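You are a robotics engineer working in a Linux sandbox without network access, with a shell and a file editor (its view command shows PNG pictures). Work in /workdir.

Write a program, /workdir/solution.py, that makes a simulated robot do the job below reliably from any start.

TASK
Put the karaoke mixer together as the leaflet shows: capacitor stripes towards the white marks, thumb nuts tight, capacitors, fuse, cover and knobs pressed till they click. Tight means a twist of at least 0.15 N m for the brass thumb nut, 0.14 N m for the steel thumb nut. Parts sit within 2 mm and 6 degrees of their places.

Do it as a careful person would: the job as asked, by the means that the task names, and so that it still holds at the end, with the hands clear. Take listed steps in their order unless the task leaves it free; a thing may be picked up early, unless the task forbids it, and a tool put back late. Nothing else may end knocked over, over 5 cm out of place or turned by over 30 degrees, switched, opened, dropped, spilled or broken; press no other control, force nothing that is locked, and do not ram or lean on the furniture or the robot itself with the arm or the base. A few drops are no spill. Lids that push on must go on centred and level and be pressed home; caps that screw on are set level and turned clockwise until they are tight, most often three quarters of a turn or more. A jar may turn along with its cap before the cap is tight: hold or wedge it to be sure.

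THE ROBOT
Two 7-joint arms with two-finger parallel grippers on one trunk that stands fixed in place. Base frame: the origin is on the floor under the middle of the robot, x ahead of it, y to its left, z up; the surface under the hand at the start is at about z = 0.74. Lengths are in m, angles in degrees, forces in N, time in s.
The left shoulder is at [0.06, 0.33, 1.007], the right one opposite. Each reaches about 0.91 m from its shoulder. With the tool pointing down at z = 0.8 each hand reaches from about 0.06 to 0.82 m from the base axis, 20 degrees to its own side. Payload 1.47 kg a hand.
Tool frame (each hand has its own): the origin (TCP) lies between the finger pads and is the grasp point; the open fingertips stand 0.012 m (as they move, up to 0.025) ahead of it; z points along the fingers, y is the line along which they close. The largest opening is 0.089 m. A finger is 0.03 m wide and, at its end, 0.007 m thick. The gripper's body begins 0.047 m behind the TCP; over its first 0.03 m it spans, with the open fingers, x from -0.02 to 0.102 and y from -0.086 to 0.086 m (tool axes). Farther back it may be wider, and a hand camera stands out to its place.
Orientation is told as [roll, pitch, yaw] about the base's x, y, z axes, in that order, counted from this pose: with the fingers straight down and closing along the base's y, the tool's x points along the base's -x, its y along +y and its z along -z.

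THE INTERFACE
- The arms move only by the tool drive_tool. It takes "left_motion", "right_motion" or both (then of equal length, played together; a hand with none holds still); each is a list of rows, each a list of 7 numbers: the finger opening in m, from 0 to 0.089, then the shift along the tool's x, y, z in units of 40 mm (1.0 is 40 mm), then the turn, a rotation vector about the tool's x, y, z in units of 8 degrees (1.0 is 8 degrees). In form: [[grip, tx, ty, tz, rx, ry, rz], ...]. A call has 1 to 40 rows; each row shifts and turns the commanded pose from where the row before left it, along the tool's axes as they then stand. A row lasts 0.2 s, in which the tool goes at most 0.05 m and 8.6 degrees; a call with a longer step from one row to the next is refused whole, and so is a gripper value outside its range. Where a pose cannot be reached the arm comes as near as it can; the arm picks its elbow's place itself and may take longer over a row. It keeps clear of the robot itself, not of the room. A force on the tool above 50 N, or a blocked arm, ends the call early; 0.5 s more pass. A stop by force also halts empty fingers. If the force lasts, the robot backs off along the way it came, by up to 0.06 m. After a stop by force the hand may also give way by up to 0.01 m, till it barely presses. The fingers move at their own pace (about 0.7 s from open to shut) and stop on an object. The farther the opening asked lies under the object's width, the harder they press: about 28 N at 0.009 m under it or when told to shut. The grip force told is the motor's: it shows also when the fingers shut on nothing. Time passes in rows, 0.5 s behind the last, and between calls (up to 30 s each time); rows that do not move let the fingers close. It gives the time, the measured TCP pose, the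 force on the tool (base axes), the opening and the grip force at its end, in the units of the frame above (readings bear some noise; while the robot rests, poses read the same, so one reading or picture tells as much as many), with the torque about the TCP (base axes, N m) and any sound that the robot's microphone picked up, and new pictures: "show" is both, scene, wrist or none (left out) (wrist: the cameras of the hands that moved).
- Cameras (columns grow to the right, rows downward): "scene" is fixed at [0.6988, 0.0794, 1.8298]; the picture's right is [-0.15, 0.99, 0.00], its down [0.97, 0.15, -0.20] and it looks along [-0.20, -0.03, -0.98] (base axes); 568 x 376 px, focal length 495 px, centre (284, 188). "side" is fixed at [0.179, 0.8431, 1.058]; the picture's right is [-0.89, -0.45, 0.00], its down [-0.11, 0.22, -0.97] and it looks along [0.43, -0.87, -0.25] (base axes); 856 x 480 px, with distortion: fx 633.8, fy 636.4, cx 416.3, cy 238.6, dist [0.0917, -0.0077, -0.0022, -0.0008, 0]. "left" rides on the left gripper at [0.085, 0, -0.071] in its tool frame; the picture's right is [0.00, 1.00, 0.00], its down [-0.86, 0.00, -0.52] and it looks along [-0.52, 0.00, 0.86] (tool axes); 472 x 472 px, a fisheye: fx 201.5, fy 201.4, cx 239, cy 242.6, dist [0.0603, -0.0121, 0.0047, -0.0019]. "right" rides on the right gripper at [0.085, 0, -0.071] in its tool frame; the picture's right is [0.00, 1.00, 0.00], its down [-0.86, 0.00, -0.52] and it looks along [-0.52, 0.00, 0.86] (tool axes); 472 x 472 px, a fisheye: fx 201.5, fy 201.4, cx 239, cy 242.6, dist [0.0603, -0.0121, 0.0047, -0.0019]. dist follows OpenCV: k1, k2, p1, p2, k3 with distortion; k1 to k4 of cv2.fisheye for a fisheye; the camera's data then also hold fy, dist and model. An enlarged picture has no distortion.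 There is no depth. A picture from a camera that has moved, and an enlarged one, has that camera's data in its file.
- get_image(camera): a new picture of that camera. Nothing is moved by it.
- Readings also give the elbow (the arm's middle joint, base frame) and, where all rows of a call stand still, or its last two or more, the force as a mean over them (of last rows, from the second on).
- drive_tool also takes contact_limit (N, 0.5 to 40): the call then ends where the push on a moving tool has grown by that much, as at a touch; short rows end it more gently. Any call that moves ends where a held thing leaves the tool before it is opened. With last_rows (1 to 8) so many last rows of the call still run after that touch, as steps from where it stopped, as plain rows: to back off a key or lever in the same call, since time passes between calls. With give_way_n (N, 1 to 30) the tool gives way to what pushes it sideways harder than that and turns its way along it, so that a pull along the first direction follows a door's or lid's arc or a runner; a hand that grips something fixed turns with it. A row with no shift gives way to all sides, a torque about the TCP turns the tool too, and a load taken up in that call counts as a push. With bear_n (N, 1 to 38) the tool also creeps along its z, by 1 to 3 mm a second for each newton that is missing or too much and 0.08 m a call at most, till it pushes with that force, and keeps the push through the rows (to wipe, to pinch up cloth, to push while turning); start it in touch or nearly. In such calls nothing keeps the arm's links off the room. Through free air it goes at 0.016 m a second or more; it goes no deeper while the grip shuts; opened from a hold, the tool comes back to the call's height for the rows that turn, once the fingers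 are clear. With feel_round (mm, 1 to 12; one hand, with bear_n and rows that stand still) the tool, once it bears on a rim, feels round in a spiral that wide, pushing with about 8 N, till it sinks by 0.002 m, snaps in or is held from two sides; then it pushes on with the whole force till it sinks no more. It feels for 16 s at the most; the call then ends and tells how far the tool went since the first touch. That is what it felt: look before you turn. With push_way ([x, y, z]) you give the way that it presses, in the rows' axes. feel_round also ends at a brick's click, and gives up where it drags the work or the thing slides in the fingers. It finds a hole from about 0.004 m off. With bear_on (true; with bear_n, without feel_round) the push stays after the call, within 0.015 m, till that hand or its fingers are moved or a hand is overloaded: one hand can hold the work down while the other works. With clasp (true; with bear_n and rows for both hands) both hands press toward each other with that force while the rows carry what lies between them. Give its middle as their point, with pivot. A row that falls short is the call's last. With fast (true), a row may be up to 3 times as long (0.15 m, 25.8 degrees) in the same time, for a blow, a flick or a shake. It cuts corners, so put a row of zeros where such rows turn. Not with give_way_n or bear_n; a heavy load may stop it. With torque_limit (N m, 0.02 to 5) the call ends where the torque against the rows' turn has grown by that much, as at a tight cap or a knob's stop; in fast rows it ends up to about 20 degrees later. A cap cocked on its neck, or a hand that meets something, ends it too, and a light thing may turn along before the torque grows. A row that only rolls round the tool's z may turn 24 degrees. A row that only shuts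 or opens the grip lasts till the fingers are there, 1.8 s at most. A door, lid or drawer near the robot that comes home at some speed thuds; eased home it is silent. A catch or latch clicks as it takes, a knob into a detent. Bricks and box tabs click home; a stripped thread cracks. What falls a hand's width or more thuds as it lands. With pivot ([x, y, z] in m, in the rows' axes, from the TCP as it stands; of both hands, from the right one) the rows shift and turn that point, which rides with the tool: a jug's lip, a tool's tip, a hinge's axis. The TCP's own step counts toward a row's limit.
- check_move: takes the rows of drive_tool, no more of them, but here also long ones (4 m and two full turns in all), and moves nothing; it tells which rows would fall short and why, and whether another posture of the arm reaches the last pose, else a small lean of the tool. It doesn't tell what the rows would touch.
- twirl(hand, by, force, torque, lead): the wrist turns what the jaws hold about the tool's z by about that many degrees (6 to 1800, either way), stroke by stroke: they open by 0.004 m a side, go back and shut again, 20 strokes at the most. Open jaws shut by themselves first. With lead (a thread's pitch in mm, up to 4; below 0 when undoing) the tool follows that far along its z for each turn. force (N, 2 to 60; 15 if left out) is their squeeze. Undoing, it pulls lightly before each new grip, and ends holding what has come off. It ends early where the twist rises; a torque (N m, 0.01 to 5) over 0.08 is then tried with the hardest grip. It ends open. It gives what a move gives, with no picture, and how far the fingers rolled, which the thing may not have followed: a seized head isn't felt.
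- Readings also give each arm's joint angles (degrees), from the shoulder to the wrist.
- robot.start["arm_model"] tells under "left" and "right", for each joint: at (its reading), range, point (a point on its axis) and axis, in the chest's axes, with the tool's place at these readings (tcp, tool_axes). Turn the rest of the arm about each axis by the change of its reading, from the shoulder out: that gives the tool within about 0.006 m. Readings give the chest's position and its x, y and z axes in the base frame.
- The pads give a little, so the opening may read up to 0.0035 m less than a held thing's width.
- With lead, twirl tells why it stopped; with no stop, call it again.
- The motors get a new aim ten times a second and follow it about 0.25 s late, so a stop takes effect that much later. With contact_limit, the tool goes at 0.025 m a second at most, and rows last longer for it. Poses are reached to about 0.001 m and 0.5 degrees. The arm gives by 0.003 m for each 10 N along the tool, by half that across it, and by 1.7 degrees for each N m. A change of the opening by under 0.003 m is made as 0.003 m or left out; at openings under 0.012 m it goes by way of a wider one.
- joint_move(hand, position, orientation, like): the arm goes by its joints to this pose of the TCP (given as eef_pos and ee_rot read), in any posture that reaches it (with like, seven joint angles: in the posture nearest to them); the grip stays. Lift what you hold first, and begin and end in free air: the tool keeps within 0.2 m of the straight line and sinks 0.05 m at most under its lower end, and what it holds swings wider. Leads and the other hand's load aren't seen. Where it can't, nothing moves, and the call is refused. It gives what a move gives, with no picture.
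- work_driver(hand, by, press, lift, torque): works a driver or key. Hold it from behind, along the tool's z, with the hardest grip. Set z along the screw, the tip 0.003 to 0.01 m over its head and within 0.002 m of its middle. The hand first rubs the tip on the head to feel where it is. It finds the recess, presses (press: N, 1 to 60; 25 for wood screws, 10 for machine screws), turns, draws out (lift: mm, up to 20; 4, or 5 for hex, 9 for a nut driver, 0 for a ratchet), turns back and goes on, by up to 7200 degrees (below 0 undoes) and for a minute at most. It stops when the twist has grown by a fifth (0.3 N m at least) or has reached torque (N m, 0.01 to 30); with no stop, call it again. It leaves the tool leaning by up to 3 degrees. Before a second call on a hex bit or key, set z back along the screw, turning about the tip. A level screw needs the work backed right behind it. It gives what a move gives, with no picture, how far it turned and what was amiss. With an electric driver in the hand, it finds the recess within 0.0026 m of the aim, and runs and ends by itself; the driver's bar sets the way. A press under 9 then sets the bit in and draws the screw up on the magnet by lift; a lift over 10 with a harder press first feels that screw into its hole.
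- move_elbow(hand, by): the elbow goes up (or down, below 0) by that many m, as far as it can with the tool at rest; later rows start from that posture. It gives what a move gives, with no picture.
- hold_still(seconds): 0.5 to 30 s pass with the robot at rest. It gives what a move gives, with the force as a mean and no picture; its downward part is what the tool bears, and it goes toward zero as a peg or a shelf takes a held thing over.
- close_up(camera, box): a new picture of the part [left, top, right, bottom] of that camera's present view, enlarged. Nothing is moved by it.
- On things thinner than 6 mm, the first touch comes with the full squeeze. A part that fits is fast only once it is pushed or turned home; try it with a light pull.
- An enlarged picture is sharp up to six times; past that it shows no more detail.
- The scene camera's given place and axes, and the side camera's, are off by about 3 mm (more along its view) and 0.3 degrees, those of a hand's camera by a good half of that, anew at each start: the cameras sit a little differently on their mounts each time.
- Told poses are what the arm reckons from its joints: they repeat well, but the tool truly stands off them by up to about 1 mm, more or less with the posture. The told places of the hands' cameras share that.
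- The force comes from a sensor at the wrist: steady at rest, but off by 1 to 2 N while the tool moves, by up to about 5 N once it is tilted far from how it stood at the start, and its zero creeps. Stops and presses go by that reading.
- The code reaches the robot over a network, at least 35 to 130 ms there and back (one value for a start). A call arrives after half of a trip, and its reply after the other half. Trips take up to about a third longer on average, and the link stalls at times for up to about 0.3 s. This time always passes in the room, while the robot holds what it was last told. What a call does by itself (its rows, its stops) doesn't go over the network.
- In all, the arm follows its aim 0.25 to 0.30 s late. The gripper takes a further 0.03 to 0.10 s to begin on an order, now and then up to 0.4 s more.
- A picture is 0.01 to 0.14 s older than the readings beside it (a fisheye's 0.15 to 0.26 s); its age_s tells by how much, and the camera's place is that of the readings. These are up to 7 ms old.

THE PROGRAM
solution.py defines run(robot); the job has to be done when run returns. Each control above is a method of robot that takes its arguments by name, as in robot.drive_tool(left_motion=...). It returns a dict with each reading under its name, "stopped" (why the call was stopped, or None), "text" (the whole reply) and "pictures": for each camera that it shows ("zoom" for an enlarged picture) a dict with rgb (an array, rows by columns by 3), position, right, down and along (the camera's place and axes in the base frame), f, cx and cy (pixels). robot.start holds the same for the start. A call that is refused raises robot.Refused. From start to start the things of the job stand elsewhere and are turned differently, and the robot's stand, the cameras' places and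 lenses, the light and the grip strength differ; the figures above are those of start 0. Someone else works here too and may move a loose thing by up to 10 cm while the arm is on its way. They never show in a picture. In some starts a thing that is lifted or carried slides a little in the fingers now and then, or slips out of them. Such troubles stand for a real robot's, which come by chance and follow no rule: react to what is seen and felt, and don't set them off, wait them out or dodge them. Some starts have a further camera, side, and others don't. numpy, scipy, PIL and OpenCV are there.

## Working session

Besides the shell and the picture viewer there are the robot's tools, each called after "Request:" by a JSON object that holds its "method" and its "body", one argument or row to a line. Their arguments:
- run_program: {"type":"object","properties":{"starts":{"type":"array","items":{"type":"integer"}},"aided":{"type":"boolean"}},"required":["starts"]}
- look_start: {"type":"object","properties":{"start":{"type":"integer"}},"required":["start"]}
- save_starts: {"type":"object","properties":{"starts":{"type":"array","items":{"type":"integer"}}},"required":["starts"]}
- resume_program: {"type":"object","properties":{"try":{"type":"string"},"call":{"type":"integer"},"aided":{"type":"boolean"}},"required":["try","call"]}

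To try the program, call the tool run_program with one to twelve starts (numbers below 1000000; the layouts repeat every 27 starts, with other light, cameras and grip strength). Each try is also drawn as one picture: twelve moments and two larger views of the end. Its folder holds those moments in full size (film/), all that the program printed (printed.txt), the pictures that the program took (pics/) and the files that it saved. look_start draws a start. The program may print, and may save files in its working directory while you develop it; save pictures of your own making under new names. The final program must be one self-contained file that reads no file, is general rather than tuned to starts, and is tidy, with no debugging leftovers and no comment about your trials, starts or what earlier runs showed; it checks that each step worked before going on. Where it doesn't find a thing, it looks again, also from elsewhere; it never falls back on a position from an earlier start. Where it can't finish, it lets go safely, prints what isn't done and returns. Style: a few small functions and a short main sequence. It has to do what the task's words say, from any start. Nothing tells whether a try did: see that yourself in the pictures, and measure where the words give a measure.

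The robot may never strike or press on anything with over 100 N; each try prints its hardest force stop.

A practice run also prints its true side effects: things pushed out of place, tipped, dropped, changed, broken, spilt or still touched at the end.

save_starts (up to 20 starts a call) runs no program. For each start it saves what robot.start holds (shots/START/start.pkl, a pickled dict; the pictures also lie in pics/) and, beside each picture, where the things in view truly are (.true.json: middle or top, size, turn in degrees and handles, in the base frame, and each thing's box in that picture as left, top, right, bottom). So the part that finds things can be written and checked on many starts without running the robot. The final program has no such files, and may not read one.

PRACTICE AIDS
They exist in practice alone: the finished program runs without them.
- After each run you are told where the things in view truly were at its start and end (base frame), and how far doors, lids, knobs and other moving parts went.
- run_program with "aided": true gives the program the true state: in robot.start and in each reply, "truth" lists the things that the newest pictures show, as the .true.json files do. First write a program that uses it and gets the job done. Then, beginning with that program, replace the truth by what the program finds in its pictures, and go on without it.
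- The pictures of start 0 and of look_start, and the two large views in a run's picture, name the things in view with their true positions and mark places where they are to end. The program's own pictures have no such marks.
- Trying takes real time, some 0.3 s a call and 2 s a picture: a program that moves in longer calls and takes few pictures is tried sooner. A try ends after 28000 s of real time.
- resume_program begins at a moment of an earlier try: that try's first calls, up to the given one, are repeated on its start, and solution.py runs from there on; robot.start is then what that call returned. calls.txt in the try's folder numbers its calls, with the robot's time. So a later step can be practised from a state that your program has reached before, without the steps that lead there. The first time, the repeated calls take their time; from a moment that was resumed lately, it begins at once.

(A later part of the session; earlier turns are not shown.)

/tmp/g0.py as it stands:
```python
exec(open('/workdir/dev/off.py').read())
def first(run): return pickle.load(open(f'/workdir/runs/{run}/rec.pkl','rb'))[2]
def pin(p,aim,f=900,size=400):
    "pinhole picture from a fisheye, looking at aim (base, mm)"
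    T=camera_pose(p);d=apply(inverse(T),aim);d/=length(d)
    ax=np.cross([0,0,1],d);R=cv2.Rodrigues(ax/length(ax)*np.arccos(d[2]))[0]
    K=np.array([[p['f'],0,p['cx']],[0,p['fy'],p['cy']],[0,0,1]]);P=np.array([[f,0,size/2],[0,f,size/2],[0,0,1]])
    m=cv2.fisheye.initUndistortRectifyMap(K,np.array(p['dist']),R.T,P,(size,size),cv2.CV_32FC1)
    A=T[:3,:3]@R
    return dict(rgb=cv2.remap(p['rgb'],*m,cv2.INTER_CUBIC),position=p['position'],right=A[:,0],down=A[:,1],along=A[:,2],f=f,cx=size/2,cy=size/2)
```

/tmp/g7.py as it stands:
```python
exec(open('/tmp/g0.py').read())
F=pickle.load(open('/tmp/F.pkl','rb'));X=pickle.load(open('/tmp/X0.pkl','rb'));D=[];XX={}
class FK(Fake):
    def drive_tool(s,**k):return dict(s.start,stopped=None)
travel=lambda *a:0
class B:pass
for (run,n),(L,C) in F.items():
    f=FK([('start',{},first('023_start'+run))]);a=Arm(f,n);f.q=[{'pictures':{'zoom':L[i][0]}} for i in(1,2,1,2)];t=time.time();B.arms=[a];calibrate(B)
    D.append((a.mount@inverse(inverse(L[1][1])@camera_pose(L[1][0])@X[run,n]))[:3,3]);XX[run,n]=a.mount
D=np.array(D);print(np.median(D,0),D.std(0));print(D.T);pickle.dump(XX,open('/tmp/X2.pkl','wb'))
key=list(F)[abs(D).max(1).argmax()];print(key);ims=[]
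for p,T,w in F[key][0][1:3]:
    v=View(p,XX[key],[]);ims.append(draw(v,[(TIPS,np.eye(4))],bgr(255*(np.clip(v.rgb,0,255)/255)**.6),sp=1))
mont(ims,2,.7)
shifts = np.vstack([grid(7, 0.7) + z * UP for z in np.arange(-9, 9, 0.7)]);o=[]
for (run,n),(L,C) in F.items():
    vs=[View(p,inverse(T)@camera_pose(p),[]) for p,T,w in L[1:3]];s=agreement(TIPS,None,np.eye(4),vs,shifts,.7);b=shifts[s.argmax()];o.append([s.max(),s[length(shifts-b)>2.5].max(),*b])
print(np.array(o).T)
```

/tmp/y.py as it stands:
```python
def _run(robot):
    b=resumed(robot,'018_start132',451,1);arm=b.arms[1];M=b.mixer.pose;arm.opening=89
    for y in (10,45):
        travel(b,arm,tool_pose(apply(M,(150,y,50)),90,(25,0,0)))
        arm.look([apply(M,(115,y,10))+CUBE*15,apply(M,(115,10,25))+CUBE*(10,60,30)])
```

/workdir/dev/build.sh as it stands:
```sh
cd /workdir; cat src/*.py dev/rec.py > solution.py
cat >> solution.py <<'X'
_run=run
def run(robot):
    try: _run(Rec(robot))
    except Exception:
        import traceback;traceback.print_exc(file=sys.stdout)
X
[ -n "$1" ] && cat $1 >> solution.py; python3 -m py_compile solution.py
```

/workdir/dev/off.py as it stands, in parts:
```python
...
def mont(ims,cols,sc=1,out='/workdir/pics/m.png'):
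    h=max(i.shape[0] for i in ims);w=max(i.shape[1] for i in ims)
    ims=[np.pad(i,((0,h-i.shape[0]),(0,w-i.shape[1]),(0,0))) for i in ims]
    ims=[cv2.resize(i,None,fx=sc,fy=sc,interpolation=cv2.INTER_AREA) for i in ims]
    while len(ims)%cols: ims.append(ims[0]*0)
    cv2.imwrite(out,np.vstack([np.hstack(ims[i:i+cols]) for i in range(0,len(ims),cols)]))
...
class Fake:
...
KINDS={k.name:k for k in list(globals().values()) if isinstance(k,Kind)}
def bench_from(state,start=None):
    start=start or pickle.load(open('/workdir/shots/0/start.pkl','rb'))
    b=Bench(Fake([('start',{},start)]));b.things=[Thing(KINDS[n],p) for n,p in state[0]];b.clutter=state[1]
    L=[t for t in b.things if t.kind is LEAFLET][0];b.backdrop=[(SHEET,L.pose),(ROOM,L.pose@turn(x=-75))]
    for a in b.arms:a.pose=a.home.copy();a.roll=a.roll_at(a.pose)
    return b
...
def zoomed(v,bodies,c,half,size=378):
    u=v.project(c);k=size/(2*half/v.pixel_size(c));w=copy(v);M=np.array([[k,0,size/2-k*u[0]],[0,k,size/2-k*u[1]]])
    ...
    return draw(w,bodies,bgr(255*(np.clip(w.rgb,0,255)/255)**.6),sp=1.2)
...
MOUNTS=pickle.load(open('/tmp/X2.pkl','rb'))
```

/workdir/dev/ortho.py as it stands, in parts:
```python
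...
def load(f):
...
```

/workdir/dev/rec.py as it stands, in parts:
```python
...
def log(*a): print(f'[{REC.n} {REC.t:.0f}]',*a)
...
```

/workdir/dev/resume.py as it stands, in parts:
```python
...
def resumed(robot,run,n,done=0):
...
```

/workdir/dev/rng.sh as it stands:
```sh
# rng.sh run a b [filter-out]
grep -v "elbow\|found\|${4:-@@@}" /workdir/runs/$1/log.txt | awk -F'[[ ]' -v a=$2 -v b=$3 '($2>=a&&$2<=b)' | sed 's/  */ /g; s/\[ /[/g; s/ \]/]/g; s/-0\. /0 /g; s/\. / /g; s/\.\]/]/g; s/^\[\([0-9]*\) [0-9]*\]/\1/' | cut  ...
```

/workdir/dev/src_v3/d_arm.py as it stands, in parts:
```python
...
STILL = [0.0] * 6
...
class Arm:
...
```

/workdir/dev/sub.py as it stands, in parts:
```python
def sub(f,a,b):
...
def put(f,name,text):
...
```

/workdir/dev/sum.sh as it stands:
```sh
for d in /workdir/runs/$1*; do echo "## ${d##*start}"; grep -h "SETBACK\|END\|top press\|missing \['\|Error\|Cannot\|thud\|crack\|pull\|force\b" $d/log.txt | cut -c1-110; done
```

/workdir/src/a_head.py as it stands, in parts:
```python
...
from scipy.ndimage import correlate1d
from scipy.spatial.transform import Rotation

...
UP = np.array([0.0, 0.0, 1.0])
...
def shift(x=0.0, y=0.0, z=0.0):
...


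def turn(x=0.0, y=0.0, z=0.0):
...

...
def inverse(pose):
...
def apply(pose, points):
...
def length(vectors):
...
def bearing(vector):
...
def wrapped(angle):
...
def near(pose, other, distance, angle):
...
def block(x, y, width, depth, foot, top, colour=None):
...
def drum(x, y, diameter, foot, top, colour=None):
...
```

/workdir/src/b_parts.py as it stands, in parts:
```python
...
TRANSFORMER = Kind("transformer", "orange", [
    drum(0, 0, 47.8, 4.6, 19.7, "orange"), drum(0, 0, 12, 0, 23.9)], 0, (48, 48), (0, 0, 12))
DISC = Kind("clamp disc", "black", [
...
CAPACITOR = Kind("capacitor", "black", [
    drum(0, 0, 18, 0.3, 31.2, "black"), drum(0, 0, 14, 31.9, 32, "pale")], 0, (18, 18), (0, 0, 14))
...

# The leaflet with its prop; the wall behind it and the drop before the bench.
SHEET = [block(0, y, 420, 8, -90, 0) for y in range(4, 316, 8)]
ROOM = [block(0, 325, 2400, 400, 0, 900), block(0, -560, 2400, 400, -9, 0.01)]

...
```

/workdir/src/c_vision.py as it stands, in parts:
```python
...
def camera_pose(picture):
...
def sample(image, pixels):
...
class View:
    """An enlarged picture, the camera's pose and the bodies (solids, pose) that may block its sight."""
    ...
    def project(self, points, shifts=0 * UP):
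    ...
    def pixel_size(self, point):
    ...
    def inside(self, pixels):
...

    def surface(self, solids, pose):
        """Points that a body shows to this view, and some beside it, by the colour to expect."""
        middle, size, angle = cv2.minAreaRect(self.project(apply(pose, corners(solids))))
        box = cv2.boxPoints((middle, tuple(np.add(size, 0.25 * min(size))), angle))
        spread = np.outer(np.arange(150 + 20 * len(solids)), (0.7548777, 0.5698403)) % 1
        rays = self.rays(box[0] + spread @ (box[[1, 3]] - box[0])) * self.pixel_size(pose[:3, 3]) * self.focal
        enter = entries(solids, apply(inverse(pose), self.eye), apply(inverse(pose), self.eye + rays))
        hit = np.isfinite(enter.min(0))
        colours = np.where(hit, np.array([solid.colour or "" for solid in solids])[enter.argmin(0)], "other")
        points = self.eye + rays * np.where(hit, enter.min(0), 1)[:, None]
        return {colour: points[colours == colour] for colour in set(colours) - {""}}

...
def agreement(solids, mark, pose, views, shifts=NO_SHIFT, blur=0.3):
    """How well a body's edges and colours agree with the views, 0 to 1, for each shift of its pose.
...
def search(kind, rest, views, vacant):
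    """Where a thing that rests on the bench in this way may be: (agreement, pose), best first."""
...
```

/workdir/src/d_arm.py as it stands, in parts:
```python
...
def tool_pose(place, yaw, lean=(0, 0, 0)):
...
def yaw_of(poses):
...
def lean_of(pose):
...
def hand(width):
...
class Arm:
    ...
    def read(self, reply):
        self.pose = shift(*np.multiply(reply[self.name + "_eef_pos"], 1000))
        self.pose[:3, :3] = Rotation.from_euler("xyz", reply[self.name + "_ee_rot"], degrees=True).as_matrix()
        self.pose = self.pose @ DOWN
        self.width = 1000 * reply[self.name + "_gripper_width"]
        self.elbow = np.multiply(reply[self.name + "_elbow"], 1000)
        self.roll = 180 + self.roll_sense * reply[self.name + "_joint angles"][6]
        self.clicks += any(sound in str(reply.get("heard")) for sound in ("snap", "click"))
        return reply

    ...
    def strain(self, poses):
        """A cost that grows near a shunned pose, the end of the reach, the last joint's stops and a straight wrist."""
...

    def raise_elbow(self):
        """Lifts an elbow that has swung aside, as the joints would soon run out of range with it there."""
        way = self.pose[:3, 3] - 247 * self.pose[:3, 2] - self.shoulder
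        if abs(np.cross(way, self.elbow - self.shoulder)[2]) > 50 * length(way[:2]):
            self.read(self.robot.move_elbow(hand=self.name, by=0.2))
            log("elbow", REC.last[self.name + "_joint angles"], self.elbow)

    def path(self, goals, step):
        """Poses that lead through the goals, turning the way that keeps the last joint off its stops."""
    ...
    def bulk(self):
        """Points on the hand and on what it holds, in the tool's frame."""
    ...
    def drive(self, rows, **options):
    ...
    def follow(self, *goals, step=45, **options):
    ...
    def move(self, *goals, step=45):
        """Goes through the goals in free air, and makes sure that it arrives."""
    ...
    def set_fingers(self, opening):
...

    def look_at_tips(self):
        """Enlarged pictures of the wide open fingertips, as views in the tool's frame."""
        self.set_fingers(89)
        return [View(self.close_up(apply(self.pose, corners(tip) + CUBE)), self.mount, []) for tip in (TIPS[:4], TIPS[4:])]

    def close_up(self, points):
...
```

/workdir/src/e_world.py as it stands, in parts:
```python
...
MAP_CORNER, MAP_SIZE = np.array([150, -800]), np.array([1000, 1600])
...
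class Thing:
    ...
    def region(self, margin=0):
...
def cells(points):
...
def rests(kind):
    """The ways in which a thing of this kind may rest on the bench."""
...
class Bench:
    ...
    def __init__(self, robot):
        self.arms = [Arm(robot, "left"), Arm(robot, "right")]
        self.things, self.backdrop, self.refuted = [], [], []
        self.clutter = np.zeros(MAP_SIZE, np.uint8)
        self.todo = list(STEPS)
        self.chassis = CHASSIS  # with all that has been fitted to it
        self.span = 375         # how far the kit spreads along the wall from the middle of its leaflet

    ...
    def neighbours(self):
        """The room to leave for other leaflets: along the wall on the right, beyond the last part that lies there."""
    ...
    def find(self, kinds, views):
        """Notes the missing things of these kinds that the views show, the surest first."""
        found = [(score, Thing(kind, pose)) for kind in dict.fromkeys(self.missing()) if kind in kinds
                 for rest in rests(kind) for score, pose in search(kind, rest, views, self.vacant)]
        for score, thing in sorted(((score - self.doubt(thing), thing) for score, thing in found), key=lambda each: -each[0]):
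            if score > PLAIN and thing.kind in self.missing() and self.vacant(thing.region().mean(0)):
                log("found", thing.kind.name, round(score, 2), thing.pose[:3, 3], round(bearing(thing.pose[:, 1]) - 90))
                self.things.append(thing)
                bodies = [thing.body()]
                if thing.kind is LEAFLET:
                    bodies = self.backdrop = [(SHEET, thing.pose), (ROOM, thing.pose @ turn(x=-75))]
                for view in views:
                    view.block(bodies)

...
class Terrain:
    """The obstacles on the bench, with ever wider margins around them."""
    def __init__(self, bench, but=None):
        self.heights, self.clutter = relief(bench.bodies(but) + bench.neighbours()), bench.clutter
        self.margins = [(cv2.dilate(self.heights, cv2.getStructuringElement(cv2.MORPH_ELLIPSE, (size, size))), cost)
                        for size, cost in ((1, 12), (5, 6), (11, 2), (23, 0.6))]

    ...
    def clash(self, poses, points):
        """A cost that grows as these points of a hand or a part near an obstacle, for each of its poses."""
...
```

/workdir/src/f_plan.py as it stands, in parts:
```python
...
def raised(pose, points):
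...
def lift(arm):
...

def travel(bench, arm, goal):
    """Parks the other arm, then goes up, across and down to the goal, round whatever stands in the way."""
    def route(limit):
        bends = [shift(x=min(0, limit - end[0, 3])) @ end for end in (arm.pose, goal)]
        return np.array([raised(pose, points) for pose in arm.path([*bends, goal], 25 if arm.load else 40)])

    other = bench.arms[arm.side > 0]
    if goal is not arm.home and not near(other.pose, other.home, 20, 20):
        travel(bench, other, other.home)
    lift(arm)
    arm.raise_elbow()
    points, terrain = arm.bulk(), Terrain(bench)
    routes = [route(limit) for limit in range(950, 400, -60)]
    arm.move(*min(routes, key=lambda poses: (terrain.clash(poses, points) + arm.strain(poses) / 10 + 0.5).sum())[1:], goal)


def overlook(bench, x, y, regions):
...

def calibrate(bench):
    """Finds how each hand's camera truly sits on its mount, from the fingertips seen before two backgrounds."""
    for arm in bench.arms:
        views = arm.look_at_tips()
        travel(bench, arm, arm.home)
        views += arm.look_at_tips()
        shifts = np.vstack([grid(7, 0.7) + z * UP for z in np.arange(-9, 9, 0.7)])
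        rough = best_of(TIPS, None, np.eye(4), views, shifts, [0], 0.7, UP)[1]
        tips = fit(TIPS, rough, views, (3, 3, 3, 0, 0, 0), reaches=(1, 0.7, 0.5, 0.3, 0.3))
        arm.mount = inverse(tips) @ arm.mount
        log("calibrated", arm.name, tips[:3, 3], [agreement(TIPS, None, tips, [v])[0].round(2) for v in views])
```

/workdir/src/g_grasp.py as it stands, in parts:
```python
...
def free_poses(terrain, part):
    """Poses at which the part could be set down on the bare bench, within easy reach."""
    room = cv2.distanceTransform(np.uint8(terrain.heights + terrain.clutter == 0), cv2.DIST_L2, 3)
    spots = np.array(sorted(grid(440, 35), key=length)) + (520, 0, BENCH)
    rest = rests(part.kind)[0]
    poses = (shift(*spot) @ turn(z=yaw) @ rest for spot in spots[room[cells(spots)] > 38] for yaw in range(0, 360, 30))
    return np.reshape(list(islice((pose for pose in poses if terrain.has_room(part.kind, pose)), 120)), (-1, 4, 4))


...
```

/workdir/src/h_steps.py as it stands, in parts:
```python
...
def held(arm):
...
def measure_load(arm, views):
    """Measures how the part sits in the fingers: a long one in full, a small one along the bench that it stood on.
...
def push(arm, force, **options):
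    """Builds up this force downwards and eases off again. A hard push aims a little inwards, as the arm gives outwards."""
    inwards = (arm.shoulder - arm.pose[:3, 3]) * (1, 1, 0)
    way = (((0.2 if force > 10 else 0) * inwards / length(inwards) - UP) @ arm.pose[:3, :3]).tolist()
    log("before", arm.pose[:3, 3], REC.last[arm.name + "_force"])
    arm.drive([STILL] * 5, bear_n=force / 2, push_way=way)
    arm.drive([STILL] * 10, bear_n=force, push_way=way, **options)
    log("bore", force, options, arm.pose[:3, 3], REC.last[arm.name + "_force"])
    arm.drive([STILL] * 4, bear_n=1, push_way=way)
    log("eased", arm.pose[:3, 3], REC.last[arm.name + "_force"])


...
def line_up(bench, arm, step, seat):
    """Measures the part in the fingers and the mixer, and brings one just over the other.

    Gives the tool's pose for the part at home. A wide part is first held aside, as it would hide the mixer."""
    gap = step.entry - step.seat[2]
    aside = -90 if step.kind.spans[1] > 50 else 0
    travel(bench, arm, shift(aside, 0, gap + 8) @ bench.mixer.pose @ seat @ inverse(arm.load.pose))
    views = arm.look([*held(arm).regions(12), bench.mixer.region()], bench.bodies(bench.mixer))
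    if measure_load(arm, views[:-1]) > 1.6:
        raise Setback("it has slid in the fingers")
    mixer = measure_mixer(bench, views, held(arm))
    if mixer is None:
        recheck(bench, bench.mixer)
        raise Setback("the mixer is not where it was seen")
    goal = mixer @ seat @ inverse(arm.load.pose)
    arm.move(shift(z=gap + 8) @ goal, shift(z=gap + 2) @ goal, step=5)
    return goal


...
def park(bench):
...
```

```bash
cd /workdir && cat > /tmp/e.py <<'E'
exec(open('dev/sub.py').read())
import re
s=open('src/d_arm.py').read()
s=re.sub(r'TIPS = \[edge.*\n.*\n.*\n','''TIP = np.vstack([np.linspace(*ends, 12) for ends in (  # the outline that a wide open fingertip shows to the camera
    ((-14.65, 44.4, 0), (-14.65, 44.4, 8)), ((-10, 44.4, 10.58), (10, 44.4, 10.58)),
    ((15, 47.6, 10.45), (15, 50.8, 10.45)), ((15, 52, 8), (15, 52, 0)))])
''',s);open('src/d_arm.py','w').write(s)
put('d','look_at_tips','''    def look_at_tips(self):
        """The outline of each wide open fingertip and a view of it, both in the tool's frame."""
        self.set_fingers(89)
        return [(tip, View(self.close_up(apply(self.pose, tip)), self.mount, [])) for tip in (TIP * (1, -1, 1), TIP)]
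''')
put('f','calibrate','''def calibrate(bench):
    """Finds how each hand's camera truly sits on its mount, from the fingertips seen before two backgrounds."""
    for arm in bench.arms:
        sights, error = arm.look_at_tips(), 0 * UP
        travel(bench, arm, arm.home)
        sights += arm.look_at_tips()
        for step in (1, 0.3, 0.1):
            shifts = error + step * np.mgrid[-10:11, -10:11, -10:11].reshape(3, -1).T
            error = shifts[sum(view.darkness(tip, shifts, step) for tip, view in sights).argmax()]
        arm.mount = shift(*-error) @ arm.mount
        log("calibrated", arm.name, error, [view.darkness(tip, error[None], 0.3)[0].round(2) for tip, view in sights])
''')
sub('c','''    def surface(self''','''    def darkness(self, rim, shifts, reach):
        """How much darker the picture is just inside these points of a rim than just outside, for each shift."""
        pixels, grey = self.project(rim, shifts[:, None]), np.sqrt(self.rgb[..., 1])
        spokes = pixels - pixels.mean(1, keepdims=True)
        spokes *= 2 * reach / self.pixel_size(rim[0]) / length(spokes)[..., None]
        return ((sample(grey, pixels + spokes) - sample(grey, pixels - spokes)) * self.inside(pixels)).mean(1)

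    def surface(self''')
E
python3 /tmp/e.py; sed -i '/^key=list/,$d' /tmp/g7.py; cat >> /tmp/g7.py <<'E'
shifts = np.mgrid[-10:11, -10:11, -10:11].reshape(3, -1).T;o=[]
for (run,n),(L,C) in F.items():
    vs=[View(p,inverse(T)@camera_pose(p),[]) for p,T,w in L[1:3]];s=sum(v.darkness(TIP*(1,k,1),shifts,1) for v,k in zip(vs,(-1,1)));b=shifts[s.argmax()];o.append([s.max(),s[length(shifts-b)>4].max()])
print(np.array(o).T)
E
python3 /tmp/g7.py;python3 /tmp/g5.py
```

```text
[-0.05 -0.02  0.06] [0.09 0.06 0.07]
[[-0.02 -0.02 -0.03 -0.18 -0.01 -0.1  -0.02 -0.12 -0.04 -0.16 -0.02 -0.09 -0.42 -0.05 -0.04 -0.12  0.   -0.21 -0.08 -0.05 -0.07  0.04 -0.03 -0.11]
 [-0.02 -0.06 -0.02  0.07 -0.08 -0.02 -0.04  0.02  0.03  0.01  0.02 -0.05 -0.21  0.06  0.03  0.04 -0.08 -0.01  0.04 -0.03 -0.02 -0.05 -0.   -0.04]
 [ 0.07 -0.01  0.1   0.14  0.02 -0.05  0.04  0.13  0.1   0.25  0.01  0.15  0.02  0.09  0.    0.08 -0.01  0.23  0.05 -0.01  0.06 -0.    0.08  0.06]]
[[10.7  12.46 11.57 10.42 13.03 11.72 13.07 11.42 12.58 13.04 12.18 12.62 11.23 10.85 12.32 13.17 13.72 13.1  10.99 10.95 11.68 11.33 12.33 13.63]
 [ 8.85 12.38 10.61  8.   10.29 10.54 12.72 10.06 12.29 10.91  9.9  10.1   9.17  9.8   9.71  9.75 12.3  11.35  8.99  9.46  9.78  9.93 11.86 11.56]]
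121
median [[-0.28 -0.2   0.08  0.15  0.49  0.5 ]
 [-0.19  0.02 -0.04 -0.16  0.49  0.5 ]]
mad [[0.77 0.61 0.47 0.38 0.05 0.05]
 [0.55 0.49 0.09 0.4  0.05 0.05]]
q [[1.83 1.33 0.96 0.86 0.56 0.57]
 [1.2  0.79 0.19 0.82 0.56 0.57]]
13
median [[-1.56 -0.1  -0.4   2.15  0.33  0.53]
 [-0.48 -0.2  -0.09 -0.09  0.54  0.54]]
mad [[0.67 0.17 0.22 0.51 0.08 0.03]
 [0.31 0.48 0.06 0.15 0.01 0.01]]
q [[2.39 0.61 0.57 2.76 0.43 0.56]
 [1.   0.61 0.23 0.51 0.56 0.56]]
```

```bash
cd /workdir && sed -i 's/for step in (1, 0.3, 0.1):/for step in (1, 0.5, 0.25, 0.1):/' src/f_plan.py && python3 /tmp/g7.py | head -1; cat > /tmp/g9.py <<'E'
exec(open('/tmp/g0.py').read())
D=pickle.load(open('/tmp/LU.pkl','rb'));S=first('022_start166')
out=defaultdict(list)
for d in D:
    K=KINDS[d['k']];a=Arm(Fake([(0,0,S)]),d['arm']);a.mount=MOUNTS[d['run'],d['arm']];a.pose=d['T1']
    a.level = inverse(a.pose) @ tool_pose(apply(a.pose, 20 * UP), yaw_of(a.pose))
    P=shift(*np.multiply(d['t1']['centre'][:2],1e3),740)@turn(z=d['t1']['yaw']);L=inverse(a.pose)@P;L[1,3]=0;a.load=Thing(K,L)
    measure_load(a,[View(d['p'][0],a.pose@a.mount,[(hand(d['w1']),a.pose)])]);y1=bearing(held(a).pose[:,0]);L1=a.load.pose
    a.pose=d['T2'];m=measure_load(a,[View(d['p'][1],a.pose@a.mount,[(hand(d['w2']),a.pose)])]);y2=bearing(held(a).pose[:,0])
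    tr=apply(inverse(d['T2']),np.multiply(d['t2']['centre'],1e3))-apply(inverse(d['T1']),np.multiply(d['t1']['centre'],1e3))
    out[d['k']].append(m)
    if m>1 or length(tr)>1.8:print(d['run'],d['n'],d['k'],round(m,1),tr,(L1-L)[:3,3])
    if K is CAPACITOR:out['y1'].append(wrapped(y1-d['t1']['yaw']));out['y2'].append(wrapped(y2-d['t2']['yaw']))
np.set_printoptions(precision=1)
for k in out:print(k,np.array(out[k]))
E
python3 /tmp/g9.py
```

```text
[-0.03 -0.01  0.06] [0.09 0.06 0.07]
171 262 heat sink 0.0 [-1.14 -1.45 -0.  ] [-0.5  -0.   -0.15]
175 63 transformer 3.6 [-0.68  0.19 -0.2 ] [ 1.87  0.   -0.27]
179 61 transformer 3.0 [ 0.62  0.15 -0.5 ] [1.95 0.   0.01]
179 145 capacitor 2.0 [-1.59 -0.19  2.9 ] [-0.64  0.   -0.  ]
179 164 capacitor 2.2 [-0.36 -0.9   2.3 ] [-1.02 -0.    0.  ]
181 140 capacitor 0.1 [0.32 1.93 0.5 ] [-0.09 -0.    0.  ]
transformer [0.2 0.5 0.6 0.5 0.4 0.5 3.6 0.4 0.1 3.  0.5 0.1 0.1 0.2 0.1 0. ]
clamp disc [0.  0.1 0.1 0.2 0.2 0.1 0.1 0.  0.1 0.  0.1 0. ]
brass thumb nut [0.  0.  0.  0.  0.  0.  0.  0.1 0.  0.1 0.2]
capacitor [0.  0.  0.2 0.1 0.  0.  0.  0.  0.  0.1 0.1 0.1 2.  2.2 0.1 0.  0.  0.1 0.  0.  0.  0.  0.1 0.1 0.  0.1 0.  0.  0. ]
y1 [ 1.  1. -1. -1.  0. -1. -0.  1.  1. -0.  0.  0. -0.  0. -1.  0.  0.  1.  1.  0.  0.  1.  1.  0. -0.  0.  0.  0.  0.]
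y2 [-0.  -0.5 -0.3  0.1 -0.4 -0.4 -0.2 -0.   1.4 -0.2 -0.6  0.1 -0.4 -0.  -0.  -0.2  0.2  0.9  1.  -0.6  1.2  0.8  0.1  0.   0.8  0.1  0.5 -0.1  1.3]
heat sink [0.1 0.2 0.  0.  0.  0.1 0.  0.  0. ]
radio module [0.  0.  0.1 0.  0.  0.  0.1 0.  0.1 0.  0.1]
steel thumb nut [0.  0.  0.1 0.  0.1 0.  0.1 0.  0.  0.  0.  0.  0.1 0.1 0.1 0.  0.1 0.  0.1]
black knob [0.1 0.1 0.  0.  0.1 0.1 0.1 0.1 0.  0.1 0.  0.  0.1 0.  0.  0.1 0.  0.  0.  0.  0.  0.1 0.1 0.  0.  0.  0.1]
```

```bash
cd /workdir && cat > /tmp/h1.py <<'E'
exec(open('/tmp/g0.py').read())
D=[d for d in pickle.load(open('/tmp/LU.pkl','rb')) if d['k']=='transformer'];ims=[]
for d in [D[6],D[9],D[0]]:
  for i,t,T,w in((0,'t1','T1','w1'),(1,'t2','T2','w2')):
    v=View(d['p'][i],d[T]@MOUNTS[d['run'],d['arm']],[]);P=shift(*np.multiply(d[t]['centre'],1e3)-12*UP)
    ims.append(zoomed(v,[(TRANSFORMER.solids,P)],P[:3,3]+12*UP,32,400))
mont(ims[::2]+ims[1::2],3)
E
python3 /tmp/h1.py
```

```text
(no output)
```

View /workdir/pics/m.png

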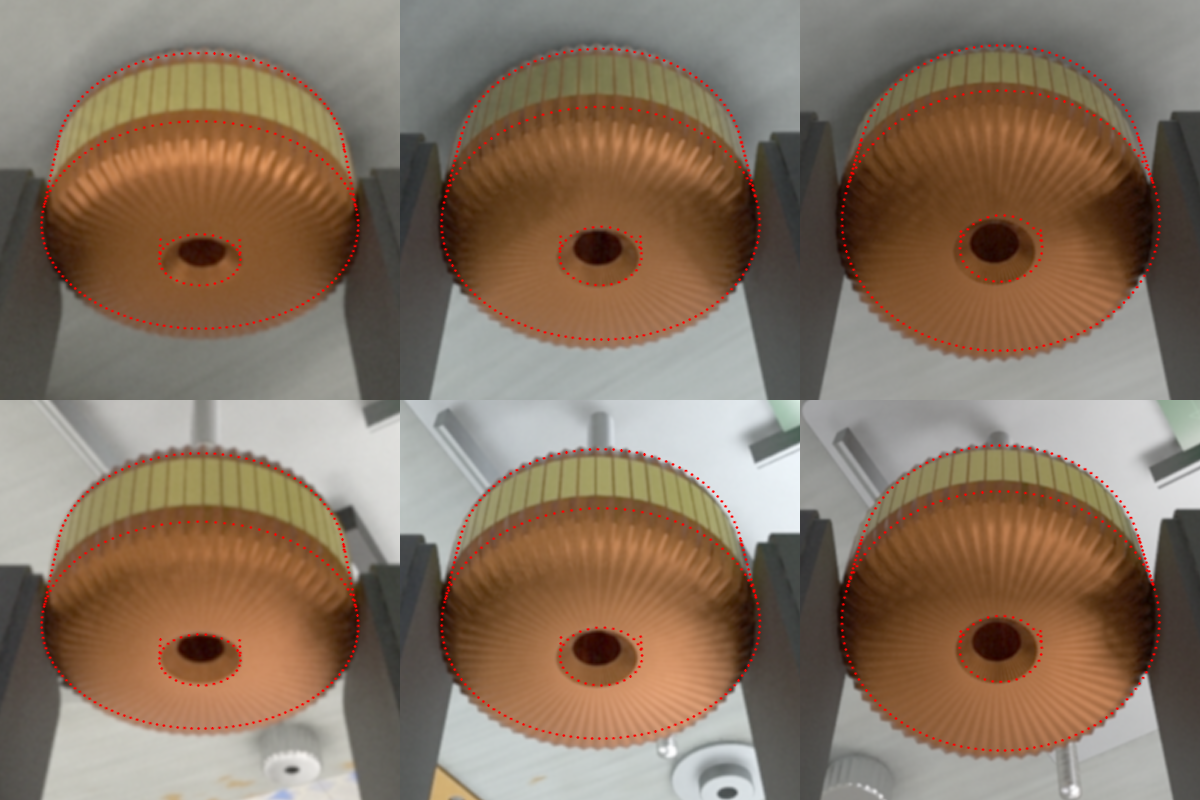

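```bash
cd /workdir && cat > /tmp/h2.py <<'E'
exec(open('/tmp/g0.py').read())
D=[d for d in pickle.load(open('/tmp/LU.pkl','rb')) if d['k']=='transformer'];V=[]
for d in D:
  for i,t,T,w in((0,'t1','T1','w1'),(1,'t2','T2','w2')):
    P=inverse(d[T])@shift(*np.multiply(d[t]['centre'],1e3)-12*UP);P[1,3]=0
    V.append((View(d['p'][i],d[T]@MOUNTS[d['run'],d['arm']],[(hand(d[w]),d[T])]),d[T]@P))
mk=lambda q:[drum(0,0,q[0],q[1],q[2],'orange'),drum(0,0,q[3],q[4],q[5]),drum(0,0,q[6],0,q[2]+.1)]
def sc(q,b):return np.mean([agreement(mk(q),None,P,[v],blur=b)[0] for v,P in V])
q=np.array([46.5,3,21,47.6,7,17,7])
for st,b in((.5,.5),(.5,.5),(.2,.3),(.2,.3),(.1,.3)):
    for i in range(7):
        c=[q+k*st*np.eye(7)[i] for k in(0,-1,1)];q=max(c,key=lambda x:sc(x,b))
    print(q,sc(q,.3))
print(np.mean([agreement(TRANSFORMER.solids,None,P,[v])[0] for v,P in V]))
mont([zoomed(v,[(mk(q),P)],P[:3,3]+12*UP,32,400) for v,P in V[12:15]],3)
E
python3 /tmp/h2.py
```

```text
[47.   3.  21.5 48.1  6.5 17.   7.5] 0.27760255727795025
[47.   3.  21.5 48.1  6.5 17.   7.5] 0.27760255727795025
[46.8  2.8 21.7 48.3  6.7 17.2  7.3] 0.29608233820227664
[46.6  2.6 21.9 48.3  6.9 17.2  7.3] 0.3020541501182311
[46.5  2.5 21.8 48.4  7.  17.2  7.3] 0.3059510524988418
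0.16106979025484747
```

View /workdir/pics/m.png

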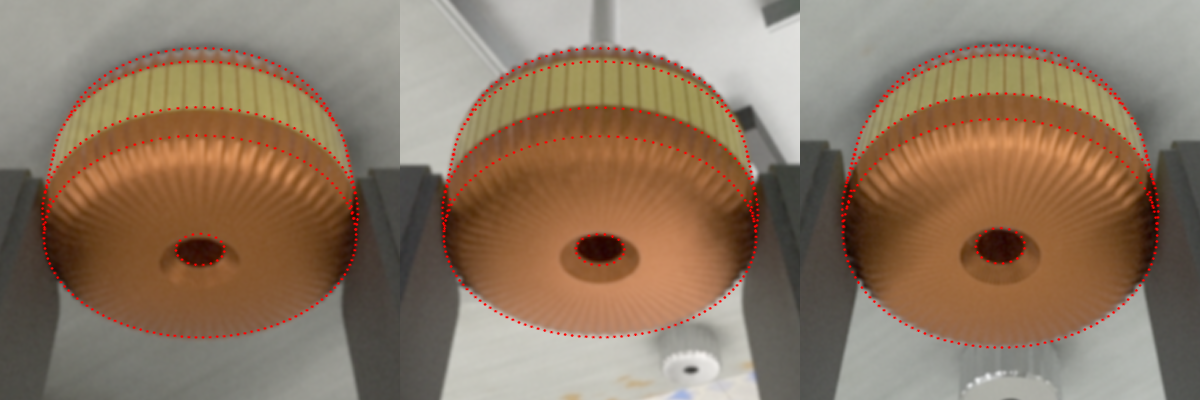

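```bash
cd /workdir && cat > /tmp/e.py <<'E'
exec(open('dev/sub.py').read())
sub('b','''    drum(0, 0, 47.8, 4.6, 19.7, "orange"), drum(0, 0, 12, 0, 23.9)], 0, (48, 48), (0, 0, 12))''','''    drum(0, 0, 46.5, 2.5, 21.8, "orange"), drum(0, 0, 48.4, 7, 17.2), drum(0, 0, 7.3, 0, 21.9)],
    0, (48, 48), (0, 0, 12))''')
sub('b','''# The leaflet with its prop; the wall behind it and the drop before the bench.
SHEET = [block(0, y, 420, 8, -90, 0) for y in range(4, 316, 8)]
ROOM = [block(0, 325, 2400, 400, 0, 900), block(0, -560, 2400, 400, -9, 0.01)]''','''SHEET = [block(0, y, 420, 8, -90, 0) for y in range(4, 316, 8)]  # the whole leaflet with its prop
WALL = [block(0, 325, 2400, 400, 0, 900)]''')
sub('e','(ROOM,','(WALL,')
sub('e','''        self.clutter = np.zeros(MAP_SIZE, np.uint8)
''','''        self.clutter = np.zeros(MAP_SIZE, np.uint8)
        self.ground = []        # places where things have stood, so that there is bench between them
''')
sub('e','''                self.things.append(thing)
''','''                self.things.append(thing)
                self.ground += list(thing.region()[:, :2])
''')
sub('e','''bench.neighbours()), bench.clutter
''','''bench.neighbours()), bench.clutter
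        self.ground = bench.ground
''')
sub('g','''    rest = rests(part.kind)[0]
    poses = (shift(*spot) @ turn(z=yaw) @ rest for spot in spots[room[cells(spots)] > 38] for yaw in range(0, 360, 30))''','''    spots = spots[(room[cells(spots)] > 38) & (Delaunay(terrain.ground).find_simplex(spots[:, :2]) >= 0)]
    poses = (shift(*spot) @ turn(z=yaw) @ rests(part.kind)[0] for spot in spots for yaw in range(0, 360, 30))''')
sub('a','from scipy.spatial.transform','from scipy.spatial import Delaunay\nfrom scipy.spatial.transform')
sub('h','views[:-1]) > 1.6','views[:-1]) > 0.9')
sub('h','''    arm.drive([STILL] * 5, bear_n=force / 2, push_way=way)
    arm.drive([STILL] * 10,''','''    arm.drive([STILL] * 15,''')
E
python3 /tmp/e.py; python3 - <<'E'
for f in('off','resume'):
    s=open(f'/workdir/dev/{f}.py').read().replace("(ROOM,L.pose@turn(x=-75))]","(WALL,L.pose@turn(x=-75))];b.ground=[p for t in b.things for p in t.region()[:,:2]]");open(f'/workdir/dev/{f}.py','w').write(s)
E
python3 /tmp/g9.py | grep transformer; grep -n -B3 -A3 "force / 2\|bear_n=force" dev/src_v2/h_steps.py | head -20; cat dev/tp.py dev/calls.py; sh dev/sum.sh 022_start183;  sh dev/sum.sh 022_start184
```

```text
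transformer [0.1 0.  0.  0.  0.  0.1 0.  0.  0.  0.  0.  0.  0.1 0.1 0.  0. ]
61-    inwards = (arm.shoulder - arm.pose[:3, 3]) * (1, 1, 0)
62-    way = (((0.2 if force > 10 else 0) * inwards / length(inwards) - UP) @ arm.pose[:3, :3]).tolist()
63-    log("before", arm.pose[:3, 3], REC.last[arm.name + "_force"])
64:    arm.drive([STILL] * 10, bear_n=force, push_way=way, **options)
65-    log("bore", force, options, arm.pose[:3, 3], REC.last[arm.name + "_force"])
66-    arm.drive([STILL] * 4, bear_n=1, push_way=way)
67-    log("eased", arm.pose[:3, 3], REC.last[arm.name + "_force"])
exec(open('/workdir/dev/off.py').read())
for s in sys.argv[1:]:
    b=bench_from(pickle.load(open(f'/workdir/dev/st/{s}.pkl','rb')));txt=f'{s}:';t0=time.time()
    p=pull_plan(b)
    if p: txt+=f' PULL{(p.goal-b.mixer.pose)[:2,3]} {p.cost:.0f}';b.mixer.pose=p.goal
    for st in STEPS:
        b.todo=[st]
        txt+=' '+st.kind.name[:3]
        try: part=[t for t in b.things if t.kind is st.kind][-1]
        except IndexError: txt+='?';continue
        for _ in range(3):
            try:p=choose(b,part,st)
            except Setback: txt+='NONE';break
            txt+=f'{p.arm.name[0].upper()}{p.cost:.0f}'
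            if p.direct:break
            part.pose=p.goal;txt+='>'
        b.things.remove(part)
        b.tick_off()
    print(txt,f'{time.time()-t0:.0f}s',flush=True)
exec(open('/workdir/dev/off.py').read())
R=recs(sys.argv[1]);a,b=int(sys.argv[2]),int(sys.argv[3])
for i,(n,k,r) in list(enumerate(R))[a:b+1]:
    if n in('close_up','hold_still'):continue
    h=k.get('hand') or ('left' if 'left_motion' in k else 'right');m=k.get(h+'_motion',[[0]*7])
    print(i,n[:5],h[0],len(m),round(m[0][0]*1e3),{x:y for x,y in k.items() if 'motion' not in x and x not in('push_way','hand')} or '',r['time_s'],np.multiply(r[h+'_eef_pos'],1e3),r[h+'_ee_rot'],round(r[h+'_gripper_width']*1e3,1),r[h+'_finger_force'],*([np.int32(r[h+'_joint angles'])] if 'j' in sys.argv[4:] else [r[h+'_force']]))
## 183
[55 125] pull [-7. -7.  0.] 5.639143726215096
[59 132] pulled [-0.3  0.6 -0. ] [-1.1, -0.7, 0.5]
[79 158] SETBACK it has slid in the fingers
[146 261] SETBACK the left hand did not get to its place
[148 263] SETBACK the left hand did not get to its place
[150 265] SETBACK the left hand did not get to its place
[152 267] SETBACK the left hand did not get to its place
[154 269] SETBACK the left hand did not get to its place
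[156 271] SETBACK the left hand did not get to its place
[158 273] SETBACK the left hand did not get to its place
[160 275] SETBACK the left hand did not get to its place
[162 277] SETBACK the left hand did not get to its place
Cannot go on: the left hand did not get to its place
[164 279] SETBACK the left hand did not get to its place
[166 280] SETBACK the left hand did not get to its place
[168 282] SETBACK the left hand did not get to its place
[170 284] SETBACK the left hand did not get to its place
[172 286] SETBACK the left hand did not get to its place
[174 287] SETBACK the left hand did not get to its place
[176 289] SETBACK the left hand did not get to its place
[178 291] SETBACK the left hand did not get to its place
[180 293] SETBACK the left hand did not get to its place
Cannot go on: the left hand did not get to its place
[180 293] END 15
## 184
[118 215] SETBACK the brass thumb nut left the fingers
[575 1415] SETBACK the left hand did not get to its place
[610 1470] END 0
```

```bash
cd /workdir && sed -i 's/\[STILL\] \* 15, bear_n=force/[STILL] * 10, bear_n=force/' src/h_steps.py; python3 dev/calls.py 022_start183 124 148 j | cut -c1-150; echo; python3 dev/calls.py 022_start184 566 580 j | cut -c1-150; sh dev/rng.sh 022_start184 566 582; ls dev/st | tr '\n' ' '; cat dev/arm0.py | head -30
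```

```text
124 drive l 5 7 {'bear_n': 4.0} 216.8 [706.7 -60.5 816.5] [0.1, 14.9, 110.7] 17.1 28.0 [ 19  64  21  47 -10  58 -37]
125 drive l 10 7 {'bear_n': 8} 219.3 [706.4 -60.1 802.1] [0.1, 14.8, 110.7] 17.1 27.8 [ 19  65  20  48 -10  56 -38]
126 drive l 4 7 {'bear_n': 1} 220.7 [706.4 -60.2 802.1] [0.1, 14.8, 110.7] 17.1 27.8 [ 19  65  20  48 -10  56 -37]
127 drive l 1 25  221.7 [706.3 -60.6 801.8] [-0.1, 15.1, 110.6] 25.5 0.5 [ 19  65  20  49 -10  55 -37]
128 drive l 3 25  222.9 [706.1 -60.9 826.6] [0.0, 15.0, 110.6] 25.2 0.1 [ 19  63  21  48 -10  58 -37]
129 drive l 2 66  223.9 [706.3 -60.7 836.3] [0.0, 15.0, 110.6] 65.1 0.1 [ 19  63  21  47 -10  59 -37]
133 drive l 13 66  230.7 [894.1 177.5 824.7] [-0.3, 64.3, 134.8] 65.1 0.1 [-19  86  61  52  -3  16 -72]
136 drive l 5 34  235.5 [892.2 178.8 778.7] [-0.1, 64.1, 134.9] 34.5 0.1 [-17  92  63  47  -3  17 -76]
137 drive l 2 34 {'contact_limit': 4} 236.8 [892.2 178.3 766.3] [0.6, 63.7, 135.5] 34.5 0.0 [-16  93  63  45  -3  17 -77]
138 drive l 1 14  238.3 [892.2 178.5 766.5] [0.5, 63.7, 135.4] 23.1 27.5 [-16  93  63  45  -3  17 -77]
139 drive l 6 14  240.1 [892.7 177.7 826.2] [0.6, 63.7, 135.5] 23.1 27.8 [-19  85  60  53  -3  16 -71]
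140 move_ l 1 0 {'by': 0.2} 241.7 [892.8 177.8 826.6] [0.4, 63.7, 135.3] 23.1 27.2 [-10  75  36  50  43  21 -94]
141 drive l 33 14  249.0 [538.8  -3.4 801.5] [0.0, 63.9, -165.1] 23.1 27.9 [ 27  69  43  93  62 -88 -39]
142 drive l 17 14 {'contact_limit': 4} 252.4 [539.2  -4.  766.8] [0.0, 63.9, -165.2] 23.1 27.5 [ 38  68  27  91  70 -79 -32]
143 drive l 1 31  253.3 [539.2  -4.1 766.7] [0.5, 64.3, -164.7] 31.2 0.0 [ 38  68  27  91  69 -79 -31]
144 drive l 5 31  254.9 [538.7  -4.9 824.3] [0.5, 64.3, -164.7] 31.2 0.1 [ 37  59  30  95  73 -79 -36]
145 move_ l 1 0 {'by': 0.2} 256.2 [538.8  -4.6 823.5] [0.5, 64.4, -164.7] 31.2 0.1 [ 49  55  14  96  82 -69 -33]
146 drive l 27 31  261.0 [448.5 269.6 906.6] [-22.4, -2.6, 98.8] 31.2 0.2 [ -52   63  103  135   96  -84 -175]
147 move_ l 1 0 {'by': 0.2} 262.1 [448.6 269.3 906.5] [-22.5, -2.7, 98.9] 31.2 0.1 [ -52   63  103  135   95  -84 -175]
148 drive l 11 31  263.0 [448.2 270.2 906.1] [-22.3, -2.7, 98.5] 31.2 0.1 [ -51   68  104  135   93  -88 -175]

568 drive l 6 47  1405.1 [558.3 -66.4 856.4] [-0.1, 4.0, 152.5] 58.8 28.2 [ 27  36  15  86 -12  54  18]
569 drive l 10 47  1407.9 [625.6  49.9 852.8] [0.9, 2.6, 90.0] 58.8 27.7 [  6  40  26  82 -16  60 -55]
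574 drive l 22 47  1414.3 [710.4  48.9 850.7] [2.4, 0.2, 90.7] 58.8 28.5 [ 18  70  20  25 -18  86 -62]
575 drive l 2 47  1415.2 [710.6  48.9 850.2] [2.4, 0.2, 90.6] 58.8 28.4 [ 18  70  20  25 -18  87 -62]
576 drive l 13 47  1418.7 [555.8 -68.4 827.1] [3.0, 0.4, 150.5] 58.0 27.8 [28 40 12 83 -6 55 12]
577 drive l 17 47 {'contact_limit': 4} 1421.7 [555.7 -69.4 799. ] [2.8, 0.0, 150.5] 58.0 28.2 [28 43 12 83 -6 53 12]
578 drive l 1 66  1422.8 [555.8 -69.6 799.3] [2.9, 0.1, 151.0] 65.5 0.0 [29 43 12 83 -6 53 12]
579 drive l 3 66  1424.0 [555.8 -69.4 820.6] [2.9, 0.1, 151.0] 65.5 0.1 [28 41 12 83 -6 55 12]
580 drive l 2 67  1425.5 [556.4 -70.8 839. ] [0.1, -3.9, 149.8] 65.5 0.1 [30 44 11 74 -7 66 12]
567 at grip 0 [1.2 -1.1 -2.8] [0.7 1.7 -0.4] 0.44 58.8
573 in hand 0 [0.4 -0.3 -1.6] [2.2 2 1.1] 0.47 58.8
573 mixer 0.47 [0.6 0.3 -0] -0.1
574 > drive_tool left hand out of reach, approached as far as the arm can: row 19 (row 19: the arm is stretched; short by 0.006
575 > drive_tool left hand out of reach, approached as far as the arm can: row 1 (row 1: the arm is stretched; short by 0.008 m
575 SETBACK the left hand did not get to its place
577 lowered [-0.4 -0.1 17.5]
579 ===== cover 
579 plan left 7.8 direct yaw 150 -90 lean [2 3.5] 67
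0.pkl 1.pkl 10.pkl 11.pkl 12.pkl 13.pkl 14.pkl 15.pkl 16.pkl 17.pkl 18.pkl 19.pkl 2.pkl 20.pkl 21.pkl 22.pkl 23.pkl 24.pkl 25.pkl 26.pkl 3.pkl 4.pkl 5.pkl 6.pkl 7.pkl 8.pkl 9.pkl DOWN = np.diag([-1.0, 1.0, -1.0, 1.0])
def lean_and_yaw(pose):
    back = -pose[:3, 2]
    axis = np.cross(UP, back)
    lean = axis / (length(axis) + 1e-12) * np.degrees(np.arctan2(length(axis), back[2]))
    return lean, bearing(-(turn(*-lean) @ pose)[:, 0])
def tool_pose(place, yaw, lean=(0, 0, 0)):
    return shift(*place) @ turn(*lean) @ turn(z=yaw) @ DOWN
def camera_pose(picture):
    pose = shift(*np.multiply(picture["position"], 1000))
    pose[:3, :3] = Rotation.from_matrix(np.c_[picture["right"], picture["down"], picture["along"]]).as_matrix()
    return pose
class Arm:
    def __init__(self, robot, name):
        self.robot, self.name = robot, name
        model = robot.start["arm_model"][name]
        self.shoulder = 1000 * np.add(robot.start["chest position"], model["point"][0])
        self.sense = -np.sign(np.dot(model["axis"][6], model["tool_axes"][2]))
        self.read(robot.start)
        self.grip = 89.0
        self.lens = robot.start["pictures"][name]
        self.mount = inverse(self.pose) @ camera_pose(self.lens)
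    def read(self, reply):
        self.pose = shift(*np.multiply(reply[self.name + "_eef_pos"], 1000))
        self.pose[:3, :3] = Rotation.from_euler("xyz", reply[self.name + "_ee_rot"], degrees=True).as_matrix()
        self.pose = self.pose @ DOWN
        self.width = 1000 * reply[self.name + "_gripper_width"]
        self.force = np.array(reply[self.name + "_force"])
        self.roll = 180 + self.sense * reply[self.name + "_joint angles"][6]
        self.reply=reply
```

```bash
cd /workdir && cat > /tmp/e.py <<'E'
exec(open('dev/sub.py').read())
sub('d','''        self.roll = 180 + self.roll_sense * reply[self.name + "_joint angles"][6]
''','''        self.joints = reply[self.name + "_joint angles"]
        self.roll = 180 + self.roll_sense * self.joints[6]
''')
sub('d','''    def raise_elbow(self):''','''    def unflip_wrist(self):
        """Brings a wrist that has folded over back to how it was at first, high above the bench."""
        if self.joints[5] < 0:
            place = np.array([450, 300 * self.side, 1020])
            self.follow(shift(z=100) @ self.pose, shift(*place - self.pose[:3, 3]) @ self.pose)
            self.read(self.robot.joint_move(hand=self.name, position=(place / 1000).tolist(), orientation=[0, 0, 90 * self.side],
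                                            like=self.robot.start[self.name + "_joint angles"]))
            log("UNFLIPPED", self.joints)

    def raise_elbow(self):''')
put('f','travel','''def travel(bench, arm, goal):
    """Parks the other arm, then goes up, across and down to the goal, round whatever stands in the way."""
    def route(limit, lean):
        bends = [tool_pose((min(end[0, 3], limit), *end[1:3, 3]), yaw_of(end), lean * lean_of(end)) for end in (arm.pose, goal)]
        return np.array([raised(pose, points) for pose in arm.path([*bends, goal], 25 if arm.load else 40)])

    other = bench.arms[arm.side > 0]
    if goal is not arm.home and not near(other.pose, other.home, 20, 20):
        travel(bench, other, other.home)
    lift(arm)
    arm.unflip_wrist()
    arm.raise_elbow()
    points, terrain = arm.bulk(), Terrain(bench)
    routes = [route(limit, lean) for lean in (1, 0.4) for limit in range(950, 400, -60)]
    arm.move(*min(routes, key=lambda poses: (terrain.clash(poses, points) + arm.strain(poses) / 10 + 0.5).sum())[1:], goal)
''')
E
python3 /tmp/e.py; cat > /tmp/x.py <<'E'
def _run(robot):
    b=resumed(robot,'022_start183',146)
    for a in b.arms:a.mount=pickle.load(open('/tmp/X2.pkl','rb'))['183',a.name]
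    park(b);log('parked',b.arms[0].joints)
E
cat dev/resume.py /tmp/x.py > /tmp/y.py; sh dev/build.sh /tmp/y.py; (python3 dev/tp.py $(seq 0 2 26) > /tmp/tp0.txt 2>&1 &) ; python3 dev/tp.py $(seq 1 2 26) > /tmp/tp1.txt 2>&1; sleep 20; cat /tmp/tp0.txt /tmp/tp1.txt | python3 -c "
import sys,re
for l in sys.stdin: print(l.split()[0],*[w for w in l.split()[1:] if '>' in w or 'NONE' in w or re.search(r'[LR]([3-9]\d)',w)])"
```

```text
0:
2: steL37>L2 steL28>R5
4: traL36>L4
6: claL34>L4 fusR41>R13 steL28>R2
8: steL29>L1
10: braL28>L1 fusL34 steL38>R5
12: braL27>R4 fusR38>R10 tonL38>L5
14: braL31>R1 fusR34>R11 steL46>R5 blaR32>R4
16: fusR39>R13 steL25>R2
18: fusR59>L20
20: fusR35>R10 heaR33>L1
22: traL35>L2 capR28>L4 capR31>L8 heaR36>R4 radR26>L2 facL44>L2 covR51>L9
24: steL30>L2
26: traL34>L1 fusR32
1: braL34>L6 fusR39>R15 steL25>R2
3: fusR34>R10 steL34>R2 steL25>R2
5:
7:
9: claL33>L4 capR28>L5 fusR43>R20 facL44>L2 steL26>R2
11: claL33 steL34>R2
13:
15: steL39>L1
17: fusR36>R10
19: fusR73>L19
21: braL80>R6 capR39>R5 fusR42>R14 facL55>R5 steL31>L4 steL26>R2
23: braL29>R1 fusR46>R20 radR34>L2 steL25>R2
25:
```

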